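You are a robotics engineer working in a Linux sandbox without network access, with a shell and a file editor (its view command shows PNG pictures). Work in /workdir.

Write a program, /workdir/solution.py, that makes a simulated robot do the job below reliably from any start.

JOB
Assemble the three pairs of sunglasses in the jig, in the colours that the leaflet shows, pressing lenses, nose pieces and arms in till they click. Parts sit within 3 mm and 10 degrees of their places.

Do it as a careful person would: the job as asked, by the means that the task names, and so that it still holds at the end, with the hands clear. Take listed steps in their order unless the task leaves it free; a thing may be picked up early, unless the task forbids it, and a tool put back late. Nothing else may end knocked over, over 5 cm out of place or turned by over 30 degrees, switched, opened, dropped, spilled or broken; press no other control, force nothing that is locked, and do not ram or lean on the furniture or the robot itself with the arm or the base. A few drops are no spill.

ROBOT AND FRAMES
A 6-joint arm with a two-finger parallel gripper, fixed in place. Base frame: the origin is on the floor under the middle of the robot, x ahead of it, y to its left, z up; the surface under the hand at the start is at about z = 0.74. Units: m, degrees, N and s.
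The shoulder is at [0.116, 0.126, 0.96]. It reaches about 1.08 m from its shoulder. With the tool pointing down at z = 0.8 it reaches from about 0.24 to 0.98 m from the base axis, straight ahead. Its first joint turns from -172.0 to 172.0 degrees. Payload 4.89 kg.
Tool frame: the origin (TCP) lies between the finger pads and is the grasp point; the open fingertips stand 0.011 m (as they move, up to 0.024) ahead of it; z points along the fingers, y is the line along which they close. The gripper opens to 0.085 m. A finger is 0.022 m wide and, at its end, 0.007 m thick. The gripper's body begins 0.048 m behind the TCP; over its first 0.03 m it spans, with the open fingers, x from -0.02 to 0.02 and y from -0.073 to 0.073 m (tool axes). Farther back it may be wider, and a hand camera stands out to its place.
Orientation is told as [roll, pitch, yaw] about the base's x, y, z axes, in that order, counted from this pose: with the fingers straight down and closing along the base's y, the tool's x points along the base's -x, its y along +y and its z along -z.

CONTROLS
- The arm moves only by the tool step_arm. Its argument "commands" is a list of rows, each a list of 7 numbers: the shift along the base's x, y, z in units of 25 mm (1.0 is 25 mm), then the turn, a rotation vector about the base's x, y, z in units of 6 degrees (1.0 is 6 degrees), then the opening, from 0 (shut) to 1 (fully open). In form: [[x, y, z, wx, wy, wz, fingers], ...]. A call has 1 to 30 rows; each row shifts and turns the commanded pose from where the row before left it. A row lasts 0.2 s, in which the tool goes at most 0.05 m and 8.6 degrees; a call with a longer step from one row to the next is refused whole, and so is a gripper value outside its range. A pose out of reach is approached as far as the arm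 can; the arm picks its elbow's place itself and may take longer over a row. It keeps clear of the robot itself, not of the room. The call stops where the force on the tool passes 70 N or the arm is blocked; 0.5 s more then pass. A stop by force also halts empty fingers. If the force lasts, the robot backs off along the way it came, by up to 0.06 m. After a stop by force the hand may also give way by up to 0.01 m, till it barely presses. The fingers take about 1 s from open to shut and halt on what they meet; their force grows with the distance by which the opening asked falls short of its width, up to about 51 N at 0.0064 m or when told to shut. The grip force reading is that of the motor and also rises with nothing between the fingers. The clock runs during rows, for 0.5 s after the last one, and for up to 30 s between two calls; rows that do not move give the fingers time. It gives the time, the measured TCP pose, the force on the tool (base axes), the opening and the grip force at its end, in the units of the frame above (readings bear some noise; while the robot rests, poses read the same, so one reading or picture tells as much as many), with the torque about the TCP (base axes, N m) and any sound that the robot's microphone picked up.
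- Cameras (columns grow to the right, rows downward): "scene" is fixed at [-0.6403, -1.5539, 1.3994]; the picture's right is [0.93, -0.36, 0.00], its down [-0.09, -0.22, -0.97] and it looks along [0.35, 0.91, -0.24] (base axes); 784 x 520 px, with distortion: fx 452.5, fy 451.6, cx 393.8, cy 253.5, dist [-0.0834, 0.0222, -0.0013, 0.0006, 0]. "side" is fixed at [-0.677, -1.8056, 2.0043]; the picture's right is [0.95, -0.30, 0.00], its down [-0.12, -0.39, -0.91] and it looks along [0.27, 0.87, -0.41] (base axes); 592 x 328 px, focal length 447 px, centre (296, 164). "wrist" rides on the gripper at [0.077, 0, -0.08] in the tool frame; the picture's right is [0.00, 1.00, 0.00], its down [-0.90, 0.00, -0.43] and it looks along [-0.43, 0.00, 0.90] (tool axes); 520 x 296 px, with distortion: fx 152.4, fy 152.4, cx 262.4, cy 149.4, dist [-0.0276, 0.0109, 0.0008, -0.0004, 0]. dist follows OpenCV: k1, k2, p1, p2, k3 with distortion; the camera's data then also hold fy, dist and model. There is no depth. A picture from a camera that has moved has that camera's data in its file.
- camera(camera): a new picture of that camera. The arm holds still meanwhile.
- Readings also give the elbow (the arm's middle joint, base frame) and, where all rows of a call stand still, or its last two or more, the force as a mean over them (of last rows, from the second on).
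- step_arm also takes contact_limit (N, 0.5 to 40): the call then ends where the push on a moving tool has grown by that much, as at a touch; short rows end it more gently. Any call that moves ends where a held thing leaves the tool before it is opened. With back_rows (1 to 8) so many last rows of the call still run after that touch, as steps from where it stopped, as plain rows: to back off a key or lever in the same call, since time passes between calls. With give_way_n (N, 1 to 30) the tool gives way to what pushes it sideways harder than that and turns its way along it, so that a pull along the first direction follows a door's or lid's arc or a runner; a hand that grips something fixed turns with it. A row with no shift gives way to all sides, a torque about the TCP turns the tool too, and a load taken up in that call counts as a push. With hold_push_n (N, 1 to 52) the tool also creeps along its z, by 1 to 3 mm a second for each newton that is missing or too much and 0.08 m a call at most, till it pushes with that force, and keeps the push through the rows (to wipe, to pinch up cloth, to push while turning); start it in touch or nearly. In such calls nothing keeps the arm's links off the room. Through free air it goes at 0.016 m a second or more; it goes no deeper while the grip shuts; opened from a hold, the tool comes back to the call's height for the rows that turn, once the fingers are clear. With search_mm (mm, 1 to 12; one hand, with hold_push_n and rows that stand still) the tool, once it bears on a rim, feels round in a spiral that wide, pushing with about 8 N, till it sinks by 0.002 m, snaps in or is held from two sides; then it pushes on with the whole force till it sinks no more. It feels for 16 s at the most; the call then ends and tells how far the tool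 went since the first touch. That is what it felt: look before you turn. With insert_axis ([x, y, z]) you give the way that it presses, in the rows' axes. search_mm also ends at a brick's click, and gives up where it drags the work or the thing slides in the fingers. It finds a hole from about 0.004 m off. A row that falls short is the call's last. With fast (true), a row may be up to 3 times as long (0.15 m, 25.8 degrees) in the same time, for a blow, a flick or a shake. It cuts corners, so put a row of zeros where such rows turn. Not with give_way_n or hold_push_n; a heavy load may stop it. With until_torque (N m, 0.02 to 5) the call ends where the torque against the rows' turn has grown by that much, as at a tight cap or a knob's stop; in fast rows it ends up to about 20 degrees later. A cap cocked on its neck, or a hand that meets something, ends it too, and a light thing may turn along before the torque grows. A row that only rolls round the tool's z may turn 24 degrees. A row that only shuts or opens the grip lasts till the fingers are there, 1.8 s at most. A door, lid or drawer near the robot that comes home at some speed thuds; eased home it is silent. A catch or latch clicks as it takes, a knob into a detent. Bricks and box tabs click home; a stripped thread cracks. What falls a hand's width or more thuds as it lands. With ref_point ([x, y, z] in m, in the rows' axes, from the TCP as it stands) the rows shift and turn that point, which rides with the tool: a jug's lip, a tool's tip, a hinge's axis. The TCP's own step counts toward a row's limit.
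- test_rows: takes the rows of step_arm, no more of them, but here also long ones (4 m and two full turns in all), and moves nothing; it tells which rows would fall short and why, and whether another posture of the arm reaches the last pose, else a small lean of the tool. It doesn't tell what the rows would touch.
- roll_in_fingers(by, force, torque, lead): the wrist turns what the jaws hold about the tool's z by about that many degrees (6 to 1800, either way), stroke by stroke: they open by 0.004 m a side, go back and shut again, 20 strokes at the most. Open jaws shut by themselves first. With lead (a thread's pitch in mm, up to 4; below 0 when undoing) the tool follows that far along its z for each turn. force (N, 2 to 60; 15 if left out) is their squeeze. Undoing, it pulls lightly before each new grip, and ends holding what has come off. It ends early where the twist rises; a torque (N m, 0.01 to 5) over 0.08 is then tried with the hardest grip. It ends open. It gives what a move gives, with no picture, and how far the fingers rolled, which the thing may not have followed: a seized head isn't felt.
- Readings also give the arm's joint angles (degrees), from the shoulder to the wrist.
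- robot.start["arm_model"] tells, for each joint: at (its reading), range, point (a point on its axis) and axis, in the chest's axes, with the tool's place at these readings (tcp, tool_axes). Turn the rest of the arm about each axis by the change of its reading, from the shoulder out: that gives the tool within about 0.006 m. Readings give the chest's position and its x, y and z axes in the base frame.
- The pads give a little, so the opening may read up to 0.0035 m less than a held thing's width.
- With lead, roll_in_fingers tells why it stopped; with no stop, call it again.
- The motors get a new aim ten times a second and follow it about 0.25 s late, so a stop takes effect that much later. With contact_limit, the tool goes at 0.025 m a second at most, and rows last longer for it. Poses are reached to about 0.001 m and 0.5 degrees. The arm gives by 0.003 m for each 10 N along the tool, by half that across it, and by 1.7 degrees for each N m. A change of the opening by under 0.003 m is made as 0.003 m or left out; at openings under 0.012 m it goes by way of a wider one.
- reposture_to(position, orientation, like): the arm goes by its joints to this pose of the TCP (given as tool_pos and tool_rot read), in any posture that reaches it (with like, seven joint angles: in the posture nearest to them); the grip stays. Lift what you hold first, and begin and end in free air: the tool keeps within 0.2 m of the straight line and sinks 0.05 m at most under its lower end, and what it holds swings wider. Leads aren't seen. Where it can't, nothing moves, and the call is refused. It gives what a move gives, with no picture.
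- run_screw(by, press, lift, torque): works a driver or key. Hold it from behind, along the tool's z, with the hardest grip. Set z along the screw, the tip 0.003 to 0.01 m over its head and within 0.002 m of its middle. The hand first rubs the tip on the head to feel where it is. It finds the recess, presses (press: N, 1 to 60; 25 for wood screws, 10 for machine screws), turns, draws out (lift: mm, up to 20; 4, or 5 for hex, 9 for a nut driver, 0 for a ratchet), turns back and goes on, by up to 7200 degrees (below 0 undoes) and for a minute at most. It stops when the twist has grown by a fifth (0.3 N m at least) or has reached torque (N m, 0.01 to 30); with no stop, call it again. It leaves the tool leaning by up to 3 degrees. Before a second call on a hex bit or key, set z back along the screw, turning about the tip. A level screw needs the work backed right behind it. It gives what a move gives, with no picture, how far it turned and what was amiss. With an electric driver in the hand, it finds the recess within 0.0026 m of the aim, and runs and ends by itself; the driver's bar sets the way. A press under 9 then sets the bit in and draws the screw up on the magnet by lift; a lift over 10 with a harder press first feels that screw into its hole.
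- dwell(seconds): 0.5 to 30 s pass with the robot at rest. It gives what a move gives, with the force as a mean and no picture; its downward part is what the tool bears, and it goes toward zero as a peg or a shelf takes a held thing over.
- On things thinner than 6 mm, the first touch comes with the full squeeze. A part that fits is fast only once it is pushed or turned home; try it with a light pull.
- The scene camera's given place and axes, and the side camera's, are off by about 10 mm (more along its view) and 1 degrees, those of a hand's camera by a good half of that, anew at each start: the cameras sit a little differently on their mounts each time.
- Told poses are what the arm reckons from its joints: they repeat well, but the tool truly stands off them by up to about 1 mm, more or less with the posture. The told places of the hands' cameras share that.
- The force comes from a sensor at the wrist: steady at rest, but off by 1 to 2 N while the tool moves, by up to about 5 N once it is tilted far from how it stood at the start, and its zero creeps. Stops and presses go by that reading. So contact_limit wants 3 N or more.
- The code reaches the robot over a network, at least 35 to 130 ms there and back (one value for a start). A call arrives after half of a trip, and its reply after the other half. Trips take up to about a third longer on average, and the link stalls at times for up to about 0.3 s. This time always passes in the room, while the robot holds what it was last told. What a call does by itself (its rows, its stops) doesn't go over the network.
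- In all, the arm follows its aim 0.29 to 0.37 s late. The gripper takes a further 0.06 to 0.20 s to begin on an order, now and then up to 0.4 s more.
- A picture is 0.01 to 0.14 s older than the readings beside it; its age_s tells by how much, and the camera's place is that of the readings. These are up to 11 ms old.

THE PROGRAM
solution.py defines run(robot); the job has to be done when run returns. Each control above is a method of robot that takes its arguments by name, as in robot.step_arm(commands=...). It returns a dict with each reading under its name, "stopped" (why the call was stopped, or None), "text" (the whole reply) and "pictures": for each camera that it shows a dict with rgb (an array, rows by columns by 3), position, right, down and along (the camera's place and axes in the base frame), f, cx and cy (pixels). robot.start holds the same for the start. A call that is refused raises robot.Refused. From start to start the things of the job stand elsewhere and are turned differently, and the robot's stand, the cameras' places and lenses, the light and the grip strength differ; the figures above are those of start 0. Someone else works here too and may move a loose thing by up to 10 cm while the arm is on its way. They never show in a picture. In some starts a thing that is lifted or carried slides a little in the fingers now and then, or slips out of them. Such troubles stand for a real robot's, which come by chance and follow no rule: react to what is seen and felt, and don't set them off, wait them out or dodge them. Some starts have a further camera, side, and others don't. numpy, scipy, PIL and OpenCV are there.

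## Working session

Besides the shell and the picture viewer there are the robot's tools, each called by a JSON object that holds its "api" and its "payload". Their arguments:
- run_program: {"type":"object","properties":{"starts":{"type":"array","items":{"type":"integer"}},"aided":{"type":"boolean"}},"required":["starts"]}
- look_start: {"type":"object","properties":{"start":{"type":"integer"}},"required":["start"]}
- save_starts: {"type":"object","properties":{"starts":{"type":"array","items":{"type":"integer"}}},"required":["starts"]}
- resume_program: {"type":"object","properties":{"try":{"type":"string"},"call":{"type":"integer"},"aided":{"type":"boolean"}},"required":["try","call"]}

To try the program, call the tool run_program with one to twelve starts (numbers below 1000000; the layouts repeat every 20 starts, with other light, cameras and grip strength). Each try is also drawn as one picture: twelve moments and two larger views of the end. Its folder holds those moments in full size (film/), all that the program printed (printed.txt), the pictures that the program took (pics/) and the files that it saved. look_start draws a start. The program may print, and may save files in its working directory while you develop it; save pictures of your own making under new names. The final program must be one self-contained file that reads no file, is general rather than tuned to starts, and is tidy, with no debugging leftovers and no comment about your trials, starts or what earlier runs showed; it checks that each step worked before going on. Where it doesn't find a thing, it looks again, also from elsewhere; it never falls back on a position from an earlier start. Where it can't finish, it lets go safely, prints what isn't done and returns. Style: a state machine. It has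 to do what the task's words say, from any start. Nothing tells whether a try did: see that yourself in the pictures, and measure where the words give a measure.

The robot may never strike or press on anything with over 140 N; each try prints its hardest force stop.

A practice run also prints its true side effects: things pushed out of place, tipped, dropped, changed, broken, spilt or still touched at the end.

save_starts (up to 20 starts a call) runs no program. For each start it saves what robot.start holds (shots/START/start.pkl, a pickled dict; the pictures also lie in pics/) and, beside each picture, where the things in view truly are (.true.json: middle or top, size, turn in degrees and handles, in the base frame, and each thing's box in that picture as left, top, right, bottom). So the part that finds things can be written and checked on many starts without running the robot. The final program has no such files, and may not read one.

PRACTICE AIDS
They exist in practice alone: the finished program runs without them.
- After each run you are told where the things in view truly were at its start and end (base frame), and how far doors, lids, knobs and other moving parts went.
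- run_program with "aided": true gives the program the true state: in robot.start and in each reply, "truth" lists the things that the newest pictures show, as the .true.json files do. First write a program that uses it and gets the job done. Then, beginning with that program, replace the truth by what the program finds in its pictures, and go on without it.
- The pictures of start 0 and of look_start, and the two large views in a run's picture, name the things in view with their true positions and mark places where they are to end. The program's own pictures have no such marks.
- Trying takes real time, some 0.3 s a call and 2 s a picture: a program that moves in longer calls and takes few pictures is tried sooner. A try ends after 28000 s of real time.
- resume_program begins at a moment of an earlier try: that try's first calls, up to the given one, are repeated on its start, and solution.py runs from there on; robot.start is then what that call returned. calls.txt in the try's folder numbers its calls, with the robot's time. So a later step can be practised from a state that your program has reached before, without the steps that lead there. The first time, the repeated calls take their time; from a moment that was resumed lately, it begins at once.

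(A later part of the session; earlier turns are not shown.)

```bash
cd /workdir && cat src/60_machine.py dev/dbg.py dev/mk.sh
```

```text
# ---------------------------------------------------------------- the state machine

TRIES = 6                   # for each part, and for getting ready
PRESS_FORCE = 54.0
HOVER = 14.0


@dataclass(eq=False)
class Task:
    kind: Kind
    colour: str
    nest: int
    seat: np.ndarray        # in the axes of the frame
    tries: int = 0
    done: bool = False

    def __str__(self):
        return f"{self.colour} {self.kind.name} of pair {self.nest + 1}".strip()


class Assembly:
    """Each state is a method that does one step, checks it and returns the next state.

    survey -> calibrate -> take_stock -> read_leaflet -> choose
    choose -> find -> plan -> pick -> gauge -> align -> set_in -> (press) -> check -> choose
    choose -> inspect -> finish; a Setback leads to recover.
    """

    def __init__(self, robot):
        self.robot, self.hand = robot, Hand(robot)
        self.bench = Bench(self.hand)
        self.tasks, self.frames, self.false_starts = [], {}, 0
        self.task = self.part = self.grip = self.held = self.seat = self.rest = self.lost_at = None

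    def run(self):
        state = self.survey
        while state:
            try:
                state = state()
            except (Setback, self.robot.Refused) as trouble:
                print(f"{self.task or 'getting ready'}: {trouble}")
                state = self.finish if state == self.recover else self.recover

    # ---- getting ready

    def survey(self):
        """Finds the jig from high above, with the camera's mount as it is told."""
        hand, bench = self.hand, self.bench
        hand.asked, height = FULL_OPENING, bench.table + 280 + 15 * self.false_starts
        hand.glide(at_height(hand.aim, height))
        for x, y in itertools.product((560, 680), (-50, -300, 200)):
            hand.glide(downward(x, y, height))
            seen = sight_jig(hand.view(), bench.table)
            if seen.quality > 0.5:
                bench.jig = at_height(seen.pose, bench.table)
                return self.calibrate
        raise Setback("the jig is not to be seen")

    def calibrate(self):
        """Views the empty jig from all sides and feels its height."""
        hand, bench, views = self.hand, self.bench, []
        hand.glide(at_height(bench.jig @ downward(-40, 0, 0), hand.aim[2, 3]))
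        for x, z, yaw, pitch in ((-70, 90, -150, 0), (-20, 80, -90, 0), (-40, 90, 0, -25),
                                 (-40, 110, 0, 20), (-70, 90, 125, 0), (-20, 80, 75, 0),
                                 (-40, 70, 0, 0)):
            hand.glide(bench.jig @ downward(x, 0, z, yaw, pitch))
            views.append(hand.view())
        hand.grip(0)
        hand.glide(bench.jig @ pinch((-42, 0, PLATE_TOP + 12), 0, 0, 0))
        if not hand.feel([0, 0, -24]):
            raise Setback("the jig was not felt")
        bench.table = hand.pose[2, 3] - fingertip_reach(0) - PLATE_TOP
        hand.lift(50)
        hand.correction, bench.jig = calibrate(views, at_height(bench.jig, bench.table))
        hand.mount = inverse(views[-1].tool) @ views[-1].pose
        bench.grey = colour_at(apply(bench.jig, PLATE.body), views)
        return self.take_stock

    def take_stock(self):
        """Finds the leaflet, the table's edge, and the rack and lens board with what they hold."""
        hand, bench, views = self.hand, self.bench, []
        hand.asked = FULL_OPENING
        for pose in ((-40, -40, 220, 0, -45), (-10, 60, 200, -15, -40), (-60, 380, 250),
                     (-45, -200, 250), (-45, -300, 250)):
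            hand.glide(bench.jig @ shift(-10 * self.false_starts) @ downward(*pose))
            views.append(hand.view())
        seen = [sight_leaflet(views[1::-1], bench.jig), sight_fixture(BOARD, views[3:], bench.jig),
                sight_fixture(RACK, views[3:], bench.jig)]
        if min(sighting.quality for sighting in seen) < 0.45:
            raise Setback("the leaflet, the lens board or the rack is not to be seen")
        bench.leaflet, bench.board, bench.rack = (sighting.pose for sighting in seen)
        bench.left_edge = left_edge(views[2], bench.jig)
        bench.look_for(ARMS, apply(bench.rack, [0, 0, 110]), 120, ARMS.looks)
        bench.look_for(LENSES, apply(bench.board, [0, 0, POST_TOP]), 130, LENSES.looks)
        bench.board = fit(BOARD, bench.board, [hand.view()]).pose
        return self.read_leaflet

    def read_leaflet(self):
        """Reads each pair's colours, and lists the work in the leaflet's order."""
        bench = self.bench
        yaw, further = yaw_of(bench.leaflet), 8 * self.false_starts
        views = [bench.view_of(place_of(bench.leaflet @ drawing), 135 + further, yaw, -35)
                 for drawing in (PLAN_ON_PAGE @ shift(x=15), SKETCH_ON_PAGE)]
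        colours = read_colours(bench.leaflet, *views)
        self.tasks = [Task(kind, next((name for name in colours[nest] if name in kind.palette), ""),
                           nest, seat)
                      for kind in KINDS for nest in reversed(range(len(NESTS))) for seat in kind.seats]
        return self.choose

    # ---- one part

    def choose(self):
        self.part = self.held = self.lost_at = None
        self.task = next((task for task in self.tasks if not task.done and task.tries < TRIES
                          and (task.kind is FRAMES or task.nest in self.frames)), None)
        return self.find if self.task else self.inspect

    def wanted(self, parts):
        """The handiest of these parts that will do for the task."""
        fitting = [part for part in parts if not part.fitted
                   and (part.kind, part.colour) == (self.task.kind, self.task.colour)]
        return max(fitting, key=lambda part: part.quality - tilt_of(part.pose) / 100, default=None)

    def find(self):
        """Looks closely at a part that is known, and searches the table while there is none."""
        bench, kind = self.bench, self.task.kind
        near = apply(bench.jig, [0, 200, 0]) if self.lost_at is None else self.lost_at
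        searches = [(spot, look) for look in ((210, 0, 15), (240, -60, 10))
                    for spot in [near] + bench.stations(near)]
        doubts = 0
        while searches and doubts < 25:
            known = self.wanted(bench.parts)
            if known is None:
                spot, look = searches.pop(0)
                bench.look_for(kind, spot, 130, [look])
                continue
            self.part = self.wanted(bench.look_for(kind, known.middle(), 24, kind.looks))
            if self.part:
                return self.plan
            doubts += 1
            if doubts == 1:
                searches.insert(0, (known.middle(), searches[0][1]))
        self.task.tries += TRIES // 2
        raise Setback("it is not to be found")

    def frame_pose(self):
        frame = self.frames.get(self.task.nest)
        return frame.pose if frame else self.bench.jig @ NESTS[self.task.nest]

    def plan(self):
        """Chooses the best grip for which there is room, both here and where the part goes."""
        hand, bench, part = self.hand, self.bench, self.part
        posts = [post @ shift(z=LENS_UNDER) @ turn(z=90) for post in bench.posts()
                 if all(other is part or apart(other.pose, post) > 48 for other in bench.parts)]
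        rests = sorted(posts, key=lambda post: apart(post, part.pose))[:2]
        options = []
        for grip, yaw in itertools.product(part.kind.grips(part.pose), part.kind.symmetries):
            for goal in [self.frame_pose() @ self.task.seat] if grip.direct else rests:
                ends = part.pose @ grip.tool, goal @ turn(z=yaw) @ grip.tool
                awkward = sum((hand.wrist_roll(end) / 120) ** 2 + tilt_of(end) / 15 for end in ends)
                options.append((grip.cost + awkward, grip, goal, yaw, ends))
        for _, grip, goal, yaw, (take, leave) in sorted(options, key=lambda option: option[0]):
            if (bench.clear(take, grip.opening, 0.6, part) and bench.clear(take, grip.width, 0.3, part)
                    and bench.clear(take @ shift(z=-25), grip.opening, 5.0, part)
                    and bench.clear(shift(z=HOVER) @ leave, grip.opening, 6.0, part)
                    and hand.reaches(take) and hand.reaches(leave)):
                self.grip, self.seat, self.rest = grip, self.task.seat @ turn(z=yaw), goal @ turn(z=yaw)
                return self.pick
        raise Setback("there is no room to grip it")

    def pick(self):
        hand, part, grip = self.hand, self.part, self.grip
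        self.lost_at = part.middle()
        self.bench.travel(part.pose @ grip.tool @ shift(z=-part.kind.lift))
        hand.grip(max(grip.opening, 30))
        seen = fit(part.kind.solid, part.pose, [hand.view()], (1, 1, 0, 0, 0, 1), (3, 2, 1.5))
        if seen.quality < 0.55 * part.quality:
            raise Setback("it is no longer where it was")
        part.pose = seen.pose
        take = part.pose @ grip.tool
        hand.asked = grip.opening
        hand.glide(take @ shift(z=14 - part.kind.lift))
        touched = hand.feel((take @ shift(z=4.0 * grip.grounded) - hand.aim)[:3, 3], 4.0)
        if touched and (inverse(take) @ hand.pose)[2, 3] < -1.8:
            raise Setback("the fingers met something on the way in")
        hand.grip(grip.width - part.kind.squeeze)
        if not hand.holds(grip.width):
            raise Setback("the fingers missed it")
        held = inverse(hand.pose) @ part.pose
        self.held = shift(y=-(held @ grip.tool)[1, 3]) @ held
        hand.lift(part.kind.lift)
        return self.gauge

    def carry(self, goal):
        """Brings the held part to a pose."""
        self.bench.travel(goal @ inverse(self.held), self.part, self.held)
        if not self.hand.holds(self.grip.width):
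            raise Setback("it slipped out of the fingers")

    def sight_held(self, view, reaches):
        tips = view.tool @ shift(z=fingertip_reach(view.opening) - 3)
        kind = self.part.kind
        return fit(kind.solid, view.tool @ self.held, [view], kind.in_hand, reaches, tips)

    def gauge(self):
        """Measures how the part sits in the fingers, with bare table behind it."""
        hand, bench, kind = self.hand, self.bench, self.part.kind
        bare = apply(bench.jig, [-70, -127, 0])
        if kind is ARMS:
            self.carry(placed(self.rest, bare + [0, 0, 18]))
            if not hand.feel([0, 0, -30], 3.0):
                raise Setback("its end was not felt")
            self.held = inverse(hand.pose) @ at_height(hand.pose @ self.held, bench.table)
            hand.lift(20)
        elif kind is LENSES:
            self.carry(placed(self.rest, bare + [0, 0, 35]))
        seen = self.sight_held(hand.view(), (6, 4, 3, 2, 1.5))
        if seen.quality < 0.3:
            raise Setback("it is not to be seen in the fingers")
        self.held = inverse(hand.pose) @ seen.pose
        return self.align if self.grip.direct else self.set_aside

    def set_aside(self):
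        """Lays a lens that was awkward to grip squarely on a free post."""
        self.carry(shift(z=HOVER) @ self.rest)
        self.hand.feel([0, 0, -HOVER - 1], 3.0)
        self.let_go()
        self.part.pose = self.rest
        self.task.tries += 1
        return self.find if self.task.tries < TRIES else self.choose

    def let_go(self):
        self.part.pose, self.held = self.hand.pose @ self.held, None
        self.lost_at = self.part.middle()
        self.hand.grip(max(self.grip.width + 6, 14))
        self.hand.lift(self.part.kind.lift)

    def align(self):
        """Holds the part over its seat, and measures both in one picture."""
        hand, frame = self.hand, self.frames.get(self.task.nest)
        self.carry(shift(z=HOVER + 4 * (self.part.kind is ARMS)) @ self.frame_pose() @ self.seat)
        view = hand.view()
        seen = self.sight_held(view, (2, 1.5))
        if self.part.kind is FRAMES:
            self.held = inverse(hand.pose) @ seen.pose
        view.cover(apply(hand.pose @ self.held, self.part.kind.solid.points))
        if frame:
            below = fit(FRAME, frame.pose, [view], LEVEL, (3, 2, 1.5))
            frame.pose = below.pose
        else:
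            below = fit(LOCATORS, self.bench.jig, [view], (1, 1, 0, 0, 0, 0.2), (2, 1.5))
            self.bench.jig = below.pose
        if below.quality < 0.3:
            raise Setback("its seat is not to be seen")
        return self.set_in

    def set_in(self):
        """Lowers the part until it touches, trying beside that spot while it doesn't go in."""
        hand, kind = self.hand, self.part.kind
        goal = self.frame_pose() @ self.seat
        beside = [(0, 0, 0)] * (7 if kind is LENSES else 2)
        if kind is not LENSES:
            beside += [apply(turn(z=angle), [radius, 0, 0])
                       for radius in (1.3, 2.6) for angle in (0, 180, 60, 240, 120, 300)]
        hand.glide(at_height(goal @ inverse(self.held), hand.aim[2, 3] - 4))
        for attempt, offset in enumerate(beside):
            if attempt:
                across = (shift(*offset) @ goal - hand.pose @ self.held)[:2, 3]
                hand.lift(3)
                hand.glide(shift(*0.8 * across) @ hand.aim)
            if not hand.feel([0, 0, -24], 3.0):
                raise Setback("its seat was not felt")
            if kind is not LENSES:
                hand.push(5, 12)
            miss = (hand.pose @ self.held - goal)[:3, 3]
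            if (np.linalg.norm(miss[:2]) < 0.4 + 0.07 * attempt if kind is LENSES
                    else hand.clicked or miss[2] < kind.detent + 1.5):
                break
        else:
            raise Setback("it doesn't go into its seat")
        if kind in (NOSES, ARMS) and not hand.clicked:
            hand.push(PRESS_FORCE, 6)
        clicked = kind is not LENSES and hand.clicked
        self.let_go()
        return self.check if clicked or kind is FRAMES else self.press

    def press(self):
        """Presses a part that lies in its seat with the shut fingers, till it clicks."""
        hand, part = self.hand, self.part
        goal = self.frame_pose() @ self.seat
        if part.kind is ARMS:
            raise Setback("it didn't click")
        top = {LENSES: LENS_OVER, NOSES: NOSE_HIGH}[part.kind]
        view = hand.view()
        seen = fit(part.kind.solid, shift(z=part.kind.detent) @ goal, [view], LEVEL)
        hand.grip(0)
        onto = pinch(place_of(goal) + [0, 0, top], yaw_of(hand.aim), 0, 0)
        hand.glide(shift(z=8) @ onto)
        hand.feel([0, 0, -12], 3.0)
        proud = (hand.pose - onto)[2, 3]
        clicked = proud < part.kind.detent + 1.2 and hand.push(PRESS_FORCE, 5)
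        hand.lift(20)
        if not clicked:
            raise Setback("it didn't click")
        return self.check

    def check(self):
        """Sees that the part is in its place."""
        part, goal = self.part, self.frame_pose() @ self.seat
        self.hand.grip(50)
        seen = fit(part.kind.solid, goal, [self.hand.view()], (1, 1, 0, 0, 0, 2), (2, 1.5))
        if part.kind is FRAMES:
            if seen.quality < 0.4 or apart(seen.pose, goal) > 2:
                raise Setback("it doesn't lie in its nest")
            self.frames[self.task.nest], goal = part, seen.pose
        part.pose, part.fitted, self.task.done = goal, True, True
        return self.choose

    # ---- setbacks and the end

    def recover(self):
        hand = self.hand
        if self.task is None:
            self.false_starts += 1
            hand.lift(30)
            return self.survey if self.false_starts < TRIES and not self.tasks else self.finish
        self.task.tries += 1
        if self.held is not None and hand.holds(self.grip.width):
            hand.lift(HOVER)
            return self.gauge if self.task.tries < TRIES else self.put_back
        if self.held is not None:
            self.lost_at = place_of(at_height(hand.pose, self.bench.table))
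            self.bench.parts.remove(self.part)
            self.held = None
        hand.grip(hand.opening + 6)
        hand.lift(50)
        return self.find if self.task.tries < TRIES else self.choose

    def put_back(self):
        self.carry(shift(z=self.part.kind.lift) @ self.part.pose)
        self.hand.feel([0, 0, -self.part.kind.lift - 2])
        self.let_go()
        return self.choose

    def inspect(self):
        return self.finish

    def finish(self):
        self.hand.move(at_height(self.hand.aim, self.bench.table + 280))
        undone = [str(task) for task in self.tasks if not task.done]
        if self.tasks and not undone:
            print("All three pairs are assembled.")
        else:
            print("Not done:", ", ".join(undone) or "the whole job")


def run(robot):
    Assembly(robot).run()


# ======== development hooks
import pickle as _pk, time as _time
np.set_printoptions(precision=1, suppress=True, linewidth=170)
_LOG = None
_SHOTS = []
def log(*a):
    global _LOG
    if _LOG is None: _LOG = open('log.txt', 'w')
    print(*a, file=_LOG, flush=True)
def desc(T): return f"{T[:3,3]} y{yaw_of(T):.1f} t{tilt_of(T):.1f}"
def _view(self, tag=''):
    import sys
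    r = self.robot.camera(camera="wrist"); pic = r["pictures"]["wrist"]
    tag = tag or '/'.join(sys._getframe(k).f_code.co_name for k in (3, 2, 1))
    self.truth = r.get('truth')
    with open('shots.pk', 'ab') as f:
        _pk.dump(dict(tag=tag, pic=pic, p=self.pose[:3, 3] / 1000, R=self.pose[:3, :3], opening=self.opening / 1000, truth=self.truth, corr=self.correction), f)
    _SHOTS.append(tag)
    v = View(pic, self.pose, self.opening, self.correction); v.n = len(_SHOTS) - 1
    return v
Hand.view = _view
import sys as _sys
_A = [None]
def _tr(pose, name):
    T = [t for t in (getattr(_A[0].hand, 'truth', None) or []) if name in t['name']]
    if not T: return ''
    c = apply(pose, {'nose': [0, -7, 4.5], 'frame': [0, 0, 6.5], 'arm': [8.4, 68.3, 0]}.get(name, [0, 0, 0]))
    t = min(T, key=lambda t: np.linalg.norm(np.array(t['centre']) * 1000 - c))
    return f"| true-est {np.array(t['centre']) * 1000 - c} y{t['yaw']} t{t['tilt']}"
_NAMES = {id(FRAME): 'frame', id(LENS): 'lens', id(NOSE): 'nose', id(ARM): 'arm', id(LOCATORS): 'loc'}
_fit = fit
def fit(solid, guess, views, *a, **k):
    s = _fit(solid, guess, views, *a, **k); who = _sys._getframe(1).f_code.co_name
    if who in ('pick', 'sight_held', 'align', 'press', 'check', 'inspect', 'nudge', 'sight_frame'):
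        n = _NAMES.get(id(solid), '?'); U = inverse(UPRIGHT) if n == 'arm' else np.eye(4)
        log(f"   fit {who} {n} #{views[-1].n} q{s.quality:.2f} {desc(s.pose @ U)} d{(s.pose - guess)[:3, 3]} r{turn_between(guess, s.pose)}", _tr(s.pose, n))
    return s
def _wrap(cls, name, after):
    f = getattr(cls, name)
    def g(self, *a, **k):
        r = f(self, *a, **k); after(self, r, *a); return r
    setattr(cls, name, g)
def _miss():
    A = _A[0]
    if not A.task or A.seat is None: return ''
    goal = A.frame_pose() @ A.seat
    return f"miss {((A.hand.pose @ (A.held if A.held is not None else shift(z=23.9))) - goal)[:3, 3]}"
_wrap(Hand, 'feel', lambda h, r, *a: log('   feel', r, desc(h.pose), h.force, _miss()))
_wrap(Hand, 'push', lambda h, r, *a: log('   push', a, r, desc(h.pose), 'peak', h.peak, _miss(), setattr(h, 'peak', np.zeros(3)) or ''))
_wrap(Hand, 'grip', lambda h, r, *a: h.squeeze > 3 and log(f'   grip {h.asked:.1f} -> {h.opening:.1f} {h.squeeze}N', desc(h.pose), h.force))
def _read(h, r, reply):
    h.t = reply['t']; h.calls = getattr(h, 'calls', -1) + 1
    if h.force[2] > getattr(h, 'peak', -np.ones(3) * 99)[2]: h.peak = h.force
    for l in reply['text'].split('\n'):
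        if l.startswith('heard') or (l.startswith('stopped') and "row's line" not in l): log('   !!', l[:90], desc(h.pose), h.force, h.opening)
_wrap(Hand, 'read', _read)
_wrap(Bench, 'look_for', lambda b, r, kind, spot, span, looks: log(f'   look #{len(_SHOTS) - 1}', kind.name, spot, span, *[f"\n      {p.colour} q{p.quality:.2f} {desc(p.pose)} {_tr(p.pose, kind.name.split()[0])}" for p in r]))
def _run(self):
    _A[0] = self
    state = getattr(self, 'first', self.survey)
    while state:
        t0 = _time.process_time(); log(f"[{self.hand.t:.0f}s] {state.__name__} {self.task or ''}")
        try:
            was = state; state = state()
            if was == self.plan: g = self.grip; log('   grip', desc(g.tool), g.width, g.opening, round(g.cost, 1), g.direct, g.grounded, 'take', desc(self.part.pose @ g.tool))
            if was == self.take_stock: log('   edge', self.bench.left_edge - self.bench.jig[1, 3], desc(self.bench.leaflet), desc(self.bench.board), desc(self.bench.jig))
        except (Setback, self.robot.Refused) as trouble:
            print(f"{self.hand.t:.0f}s {state.__name__} {self.task or 'getting ready'}: {str(trouble)[:70]}"); log('   SETBACK', trouble)
            state = self.finish if state == self.recover else self.recover
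        if _time.process_time() - t0 > 8: log('   cpu', round(_time.process_time() - t0))
    self.hand.asked = 85
    self.hand.glide(self.bench.jig @ downward(-20, 0, 280)); self.hand.glide(self.bench.jig @ downward(-20, 0, 200)); self.hand.view('end')
    _pk.dump(dict(jig=self.bench.jig, leaflet=self.bench.leaflet, board=self.bench.board, rack=self.bench.rack, corr=self.hand.correction, grey=self.bench.grey), open('bench.pk', 'wb'))
Assembly.run = _run
#!/bin/bash
# mk.sh [extra files]: builds solution.py from src plus extras
cd /workdir
python - "$@" <<'P'
import glob,sys
parts=[open(f).read().strip('\n') for f in sorted(glob.glob('src/*.py'))+sys.argv[1:]]
open('solution.py','w').write('\n\n\n'.join(parts)+'\n')
P
python -c "import solution" && wc -l solution.py
```

```bash
cd /workdir && head -130 runs/014_start9/log.txt | cut -c1-210
```

```text
[0s] survey 
[5s] calibrate 
   grip 0.0 -> 0.0 36.8N [ 708.1 -120.5  809.6] y-0.3 t0.2 [-0.3  0.2 -0.3]
   feel True [ 706.8 -119.9  773.5] y-0.3 t0.2 [-0.6  0.2  0.5] 
[40s] take_stock 
   look #14 arm [ 748.1 -501.5  849.6] 120 
      red q0.78 [ 768.4 -500.9  744.6] y-178.0 t89.9 | true-est [1.5 0.7 1.4] y0.0 t2 
      black q0.78 [ 687.5 -500.8  744.6] y-158.8 t89.3 | true-est [2.  0.3 1.4] y0.0 t2 
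      black q0.77 [ 809.4 -501.7  744.6] y172.2 t89.7 | true-est [0.8 1.4 1.4] y0.0 t2 
      red q0.76 [ 648.3 -500.4  744.6] y-164.5 t89.5 | true-est [ 1.4 -0.2  1.4] y0.0 t2 
      white q0.72 [ 849.  -501.1  744.6] y-174.3 t89.7 | true-est [0.9 1.4 1.5] y0.0 t2 
      white q0.69 [ 727.3 -501.7  744.6] y-144.9 t89.1 | true-est [1.9 0.5 1.3] y0.0 t2
   look #16 lens [ 748.4 -356.6  761.6] 130 
      blue q0.95 [ 834.  -388.6  763.2] y92.3 t2.5 | true-est [ 1.   0.6 -0.2] y-90.0 t0 
      green q0.94 [ 664.6 -315.   762.6] y79.0 t0.6 | true-est [1.4 1.  0.4] y-100.0 t0 
      blue q0.94 [ 749.4 -323.3  762.5] y90.8 t5.0 | true-est [0.6 0.3 0.5] y-90.0 t0 
      green q0.93 [ 749.  -388.6  762.8] y89.4 t1.2 | true-est [1.  0.6 0.2] y-90.0 t0 
      brown q0.91 [ 834.3 -323.6  762.7] y90.9 t2.2 | true-est [0.7 0.6 0.3] y-90.0 t0
   edge 629.9044650864226 [ 966.8 -193.4  872.4] y2.6 t60.0 [ 748.8 -355.8  739.6] y-0.1 t0.0 [ 754.4 -121.1  739.6] y-0.1 t0.0
[69s] read_leaflet 
[80s] choose 
[80s] find black frame of pair 3
   look #20 frame [754.8  78.9 739.6] 130 
      red q0.91 [756.7  81.5 739.6] y-71.2 t0.0 | true-est [0.3 1.5 0.9] y-71.0 t0 
      red q0.57 [777.1  16.7 739.6] y-73.8 t0.0 | true-est [-20.1  66.3   0.9] y-71.0 t0
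   look #21 frame [774.7  28.8 739.6] 130 
      red q0.91 [756.6  81.3 739.6] y-71.2 t0.0 | true-est [0.4 1.7 0.9] y-71.0 t0
   look #22 frame [775.1 218.8 739.6] 130 
      white q0.92 [703.3 302.9 739.6] y-168.8 t0.0 | true-est [0.7 1.1 0.9] y-169.0 t0 
      white q0.62 [770.2 315.8 739.6] y-169.5 t0.0 | true-est [-66.2 -11.8   0.9] y-169.0 t0
   look #23 frame [594.7  29.2 739.6] 130 
      black q0.85 [ 582.3 -103.4  739.6] y-105.5 t0.0 | true-est [0.7 1.4 0.9] y-106.0 t0
   look #24 frame [ 584.1 -103.9  741.8] 24 
      black q0.91 [ 582.5 -102.5  739.6] y-105.7 t0.0 | true-est [0.5 0.5 0.9] y-106.0 t0
[94s] plan black frame of pair 3
   grip [-0.  10.  29.5] y75.0 t0.0 4.0 14 0 True False take [ 592.1 -105.2  769.2] y-30.7 t0.0
[94s] pick black frame of pair 3
   fit pick frame #25 q0.95 [ 582.1 -102.8  739.6] y-105.8 t0.0 d[-0.4 -0.3  0. ] r[ 0.   0.  -0.2] | true-est [0.9 0.8 0.9] y-106.0 t0
   feel False [ 592.  -104.8  769.8] y-30.5 t0.1 [-0.5  0.6  0.6] miss [-247.4   16.4   -3.7]
   grip 0.0 -> 4.0 44.9N [ 592.  -104.8  769.8] y-30.5 t0.1 [-0.5  0.6  0.7]
[107s] gauge black frame of pair 3
   fit sight_held frame #26 q0.90 [ 582.2 -102.3  767.4] y-105.8 t0.1 d[-0.3 -0.4  0.1] r[-0.1 -0.   0.1] | true-est [0.8 1.3 0.1] y-106.0 t0
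[107s] align black frame of pair 3
   fit sight_held frame #27 q0.85 [ 839.4 -120.4  764. ] y-90.0 t0.2 d[ 0.2  0.3 -0. ] r[-0.  -0.1  0.1] | true-est [0.6 1.4 0.5] y-90.0 t0
   fit align loc #27 q0.89 [ 754.2 -120.8  739.6] y-0.1 t0.0 d[-0.2  0.3  0. ] r[ 0.  0. -0.] 
[111s] set_in black frame of pair 3
   feel True [ 849.1 -121.   779.7] y-14.8 t0.2 [-0.7  0.7  0.5] miss [ 0.  -0.2  0.1]
   push (5, 12) False [ 849.1 -121.   779.7] y-14.8 t0.2 peak [-2.3  1.   7.1] miss [ 0.  -0.2  0.1] 
[123s] check black frame of pair 3
   fit check frame #28 q0.91 [ 839.1 -121.2  749.6] y-89.9 t0.0 d[-0.1 -0.2  0. ] r[0.  0.  0.2] | true-est [0.9 1.2 0.9] y-90.0 t0
[124s] choose black frame of pair 3
[124s] find red frame of pair 2
   look #29 frame [758.4  82.  741.8] 24 
      red q0.92 [756.7  81.6 739.7] y-71.2 t0.0 | true-est [0.3 1.4 0.8] y-71.0 t0
[129s] plan red frame of pair 2
   grip [-0.  10.  29.5] y75.0 t0.0 4.0 14 0 True False take [766.2  84.8 769.2] y3.8 t0.0
[129s] pick red frame of pair 2
   fit pick frame #30 q0.92 [756.9  81.6 739.7] y-71.2 t0.0 d[0.1 0.  0. ] r[ 0.   0.  -0.1] | true-est [0.1 1.4 0.8] y-71.0 t0
   feel False [766.4  85.4 769.4] y3.9 t0.2 [-0.4  0.7  0.2] miss [ 12.1 206.2  -4.1]
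   grip 0.0 -> 4.0 44.8N [766.4  85.4 769.4] y3.9 t0.2 [-0.4  0.5 -0.1]
[141s] gauge red frame of pair 2
   fit sight_held frame #31 q0.90 [757.1  82.1 767.4] y-71.1 t0.2 d[ 0.3  0.1 -0. ] r[ 0.  -0.1  0.1] | true-est [-0.1  0.9  0.1] y-71.0 t0
[141s] align red frame of pair 2
   fit sight_held frame #32 q0.84 [ 753.5 -120.8  763.1] y-89.9 t0.1 d[-0.3 -0.1  0. ] r[ 0.  -0.  -0.1] | true-est [0.5 0.8 0.4] y-90.0 t0
   fit align loc #32 q0.86 [ 754.4 -120.8  739.6] y-0.1 t0.0 d[ 0.2 -0.   0. ] r[0. 0. 0.] 
[144s] set_in red frame of pair 2
   feel True [ 764.2 -121.2  779.8] y-14.8 t0.2 [0.  0.9 0.4] miss [-0.3 -0.5  0.4]
   push (5, 12) False [ 764.2 -121.2  779.8] y-14.8 t0.2 peak [1.2 0.4 6.5] miss [-0.3 -0.5  0.4] 
[155s] check red frame of pair 2
   fit check frame #33 q0.90 [ 754.  -120.5  749.6] y-89.9 t0.0 d[-0.4  0.4  0. ] r[0.  0.  0.2] | true-est [1.  0.5 0.9] y-90.0 t0
[157s] choose red frame of pair 2
[157s] find white frame of pair 1
   look #34 frame [703.7 301.  741.8] 24 
      white q0.93 [703.6 302.6 739.7] y-168.8 t0.0 | true-est [0.4 1.4 0.8] y-169.0 t0
[161s] plan white frame of pair 1
   SETBACK there is no room to grip it
[161s] recover white frame of pair 1
[164s] find white frame of pair 1
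   look #35 frame [704.  300.8 741.8] 24 
      white q0.92 [703.8 302.7 739.7] y-168.8 t0.0 | true-est [0.2 1.3 0.8] y-169.0 t0
[166s] plan white frame of pair 1
   SETBACK there is no room to grip it
[166s] recover white frame of pair 1
[169s] find white frame of pair 1
   look #36 frame [704.2 300.8 741.9] 24 
      white q0.93 [703.9 302.6 739.7] y-168.9 t0.0 | true-est [0.1 1.4 0.8] y-169.0 t0
[171s] plan white frame of pair 1
   SETBACK there is no room to grip it
[171s] recover white frame of pair 1
[174s] find white frame of pair 1
   look #37 frame [704.3 300.8 741.9] 24 
      white q0.93 [703.8 302.5 739.7] y-168.9 t0.0 | true-est [0.2 1.5 0.8] y-169.0 t0
[176s] plan white frame of pair 1
   SETBACK there is no room to grip it
[176s] recover white frame of pair 1
[179s] find white frame of pair 1
   look #38 frame [704.3 300.7 741.8] 24 
      white q0.93 [703.9 302.6 739.7] y-168.9 t0.0 | true-est [0.1 1.4 0.8] y-169.0 t0
[181s] plan white frame of pair 1
   SETBACK there is no room to grip it
[181s] recover white frame of pair 1
[184s] find white frame of pair 1
   look #39 frame [704.3 300.7 741.8] 24 
      white q0.93 [703.8 302.5 739.7] y-168.9 t0.0 | true-est [0.2 1.5 0.8] y-169.0 t0
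[186s] plan white frame of pair 1
   SETBACK there is no room to grip it
[186s] recover white frame of pair 1
[189s] choose white frame of pair 1
[189s] find green lens of pair 3
   look #41 lens [ 664.5 -314.9  762.6] 24 
      green q0.88 [ 665.2 -315.   762.3] y78.4 t4.5 | true-est [0.8 1.  0.7] y-100.0 t0
[198s] plan green lens of pair 3
   grip [ 0.  -0.  18.6] y180.0 t0.0 38.0 45.0 0.0 True False take [ 666.6 -314.7  780.8] y-101.6 t4.5
[198s] pick green lens of pair 3
   fit pick lens #42 q0.81 [ 665.2 -315.2  762.3] y79.0 t4.5 d[-0.  -0.2  0. ] r[ 0.  -0.   0.6] | true-est [0.8 1.2 0.7] y-100.0 t0
   feel False [ 665.6 -315.3  781.2] y-100.7 t4.3 [-0.3  0.6  0.1] miss [-175.2 -228.6    4.7]
   grip 34.0 -> 37.6 17.9N [ 665.7 -315.2  781.4] y-100.7 t4.3 [-0.1  0.4  0.1]
[211s] gauge green lens of pair 3
   fit sight_held lens #43 q0.61 [ 683.3 -249.6  774.9] y94.8 t0.6 d[ 0. -2. -0.] r[ 0.5 -0.   4.6] | true-est [0.7 1.6 1.1] y-89.0 t5
[213s] align green lens of pair 3
   fit sight_held lens #44 q0.60 [838.2 -87.4 767.5] y88.8 t0.1 d[-0.1  0.1 -0. ] r[ 0.  -0.  -1.4] | true-est [0.8 2.4 1.5] y-94.0 t5
   fit align frame #44 q0.82 [ 839.7 -120.9  749.6] y-89.8 t0.0 d[0.5 0.3 0. ] r[0.  0.  0.1] | true-est [0.3 0.9 0.9] y-90.0 t0
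[216s] set_in green lens of pair 3
   feel True [839.7 -86.2 777.4] y-94.1 t0.4 [-0.3  0.2  0.4] miss [ 0.  -0.9  5.6]
   feel True [839.1 -84.9 777.5] y-94.1 t0.4 [-0.3  0.5 -0.1] miss [-0.6  0.4  5.7]
   feel True [840.3 -85.4 777.5] y-94.1 t0.4 [-0.6  0.3  0.3] miss [ 0.6 -0.1  5.7]
   feel True [839.5 -84.7 777.5] y-94.1 t0.4 [0.1 0.3 0.5] miss [-0.2  0.6  5.7]
   feel True [839.3 -85.7 777.4] y-94.1 t0.4 [-0.4  0.5  0.6] miss [-0.4 -0.4  5.6]
[236s] press green lens of pair 3
   fit press lens #45 q0.86 [839.8 -87.3 753.9] y86.7 t0.0 d[ 0.2 -0.3  0. ] r[ 0.   0.  -3.5] | true-est [0.2 1.3 1.1] y-93.0 t0
```

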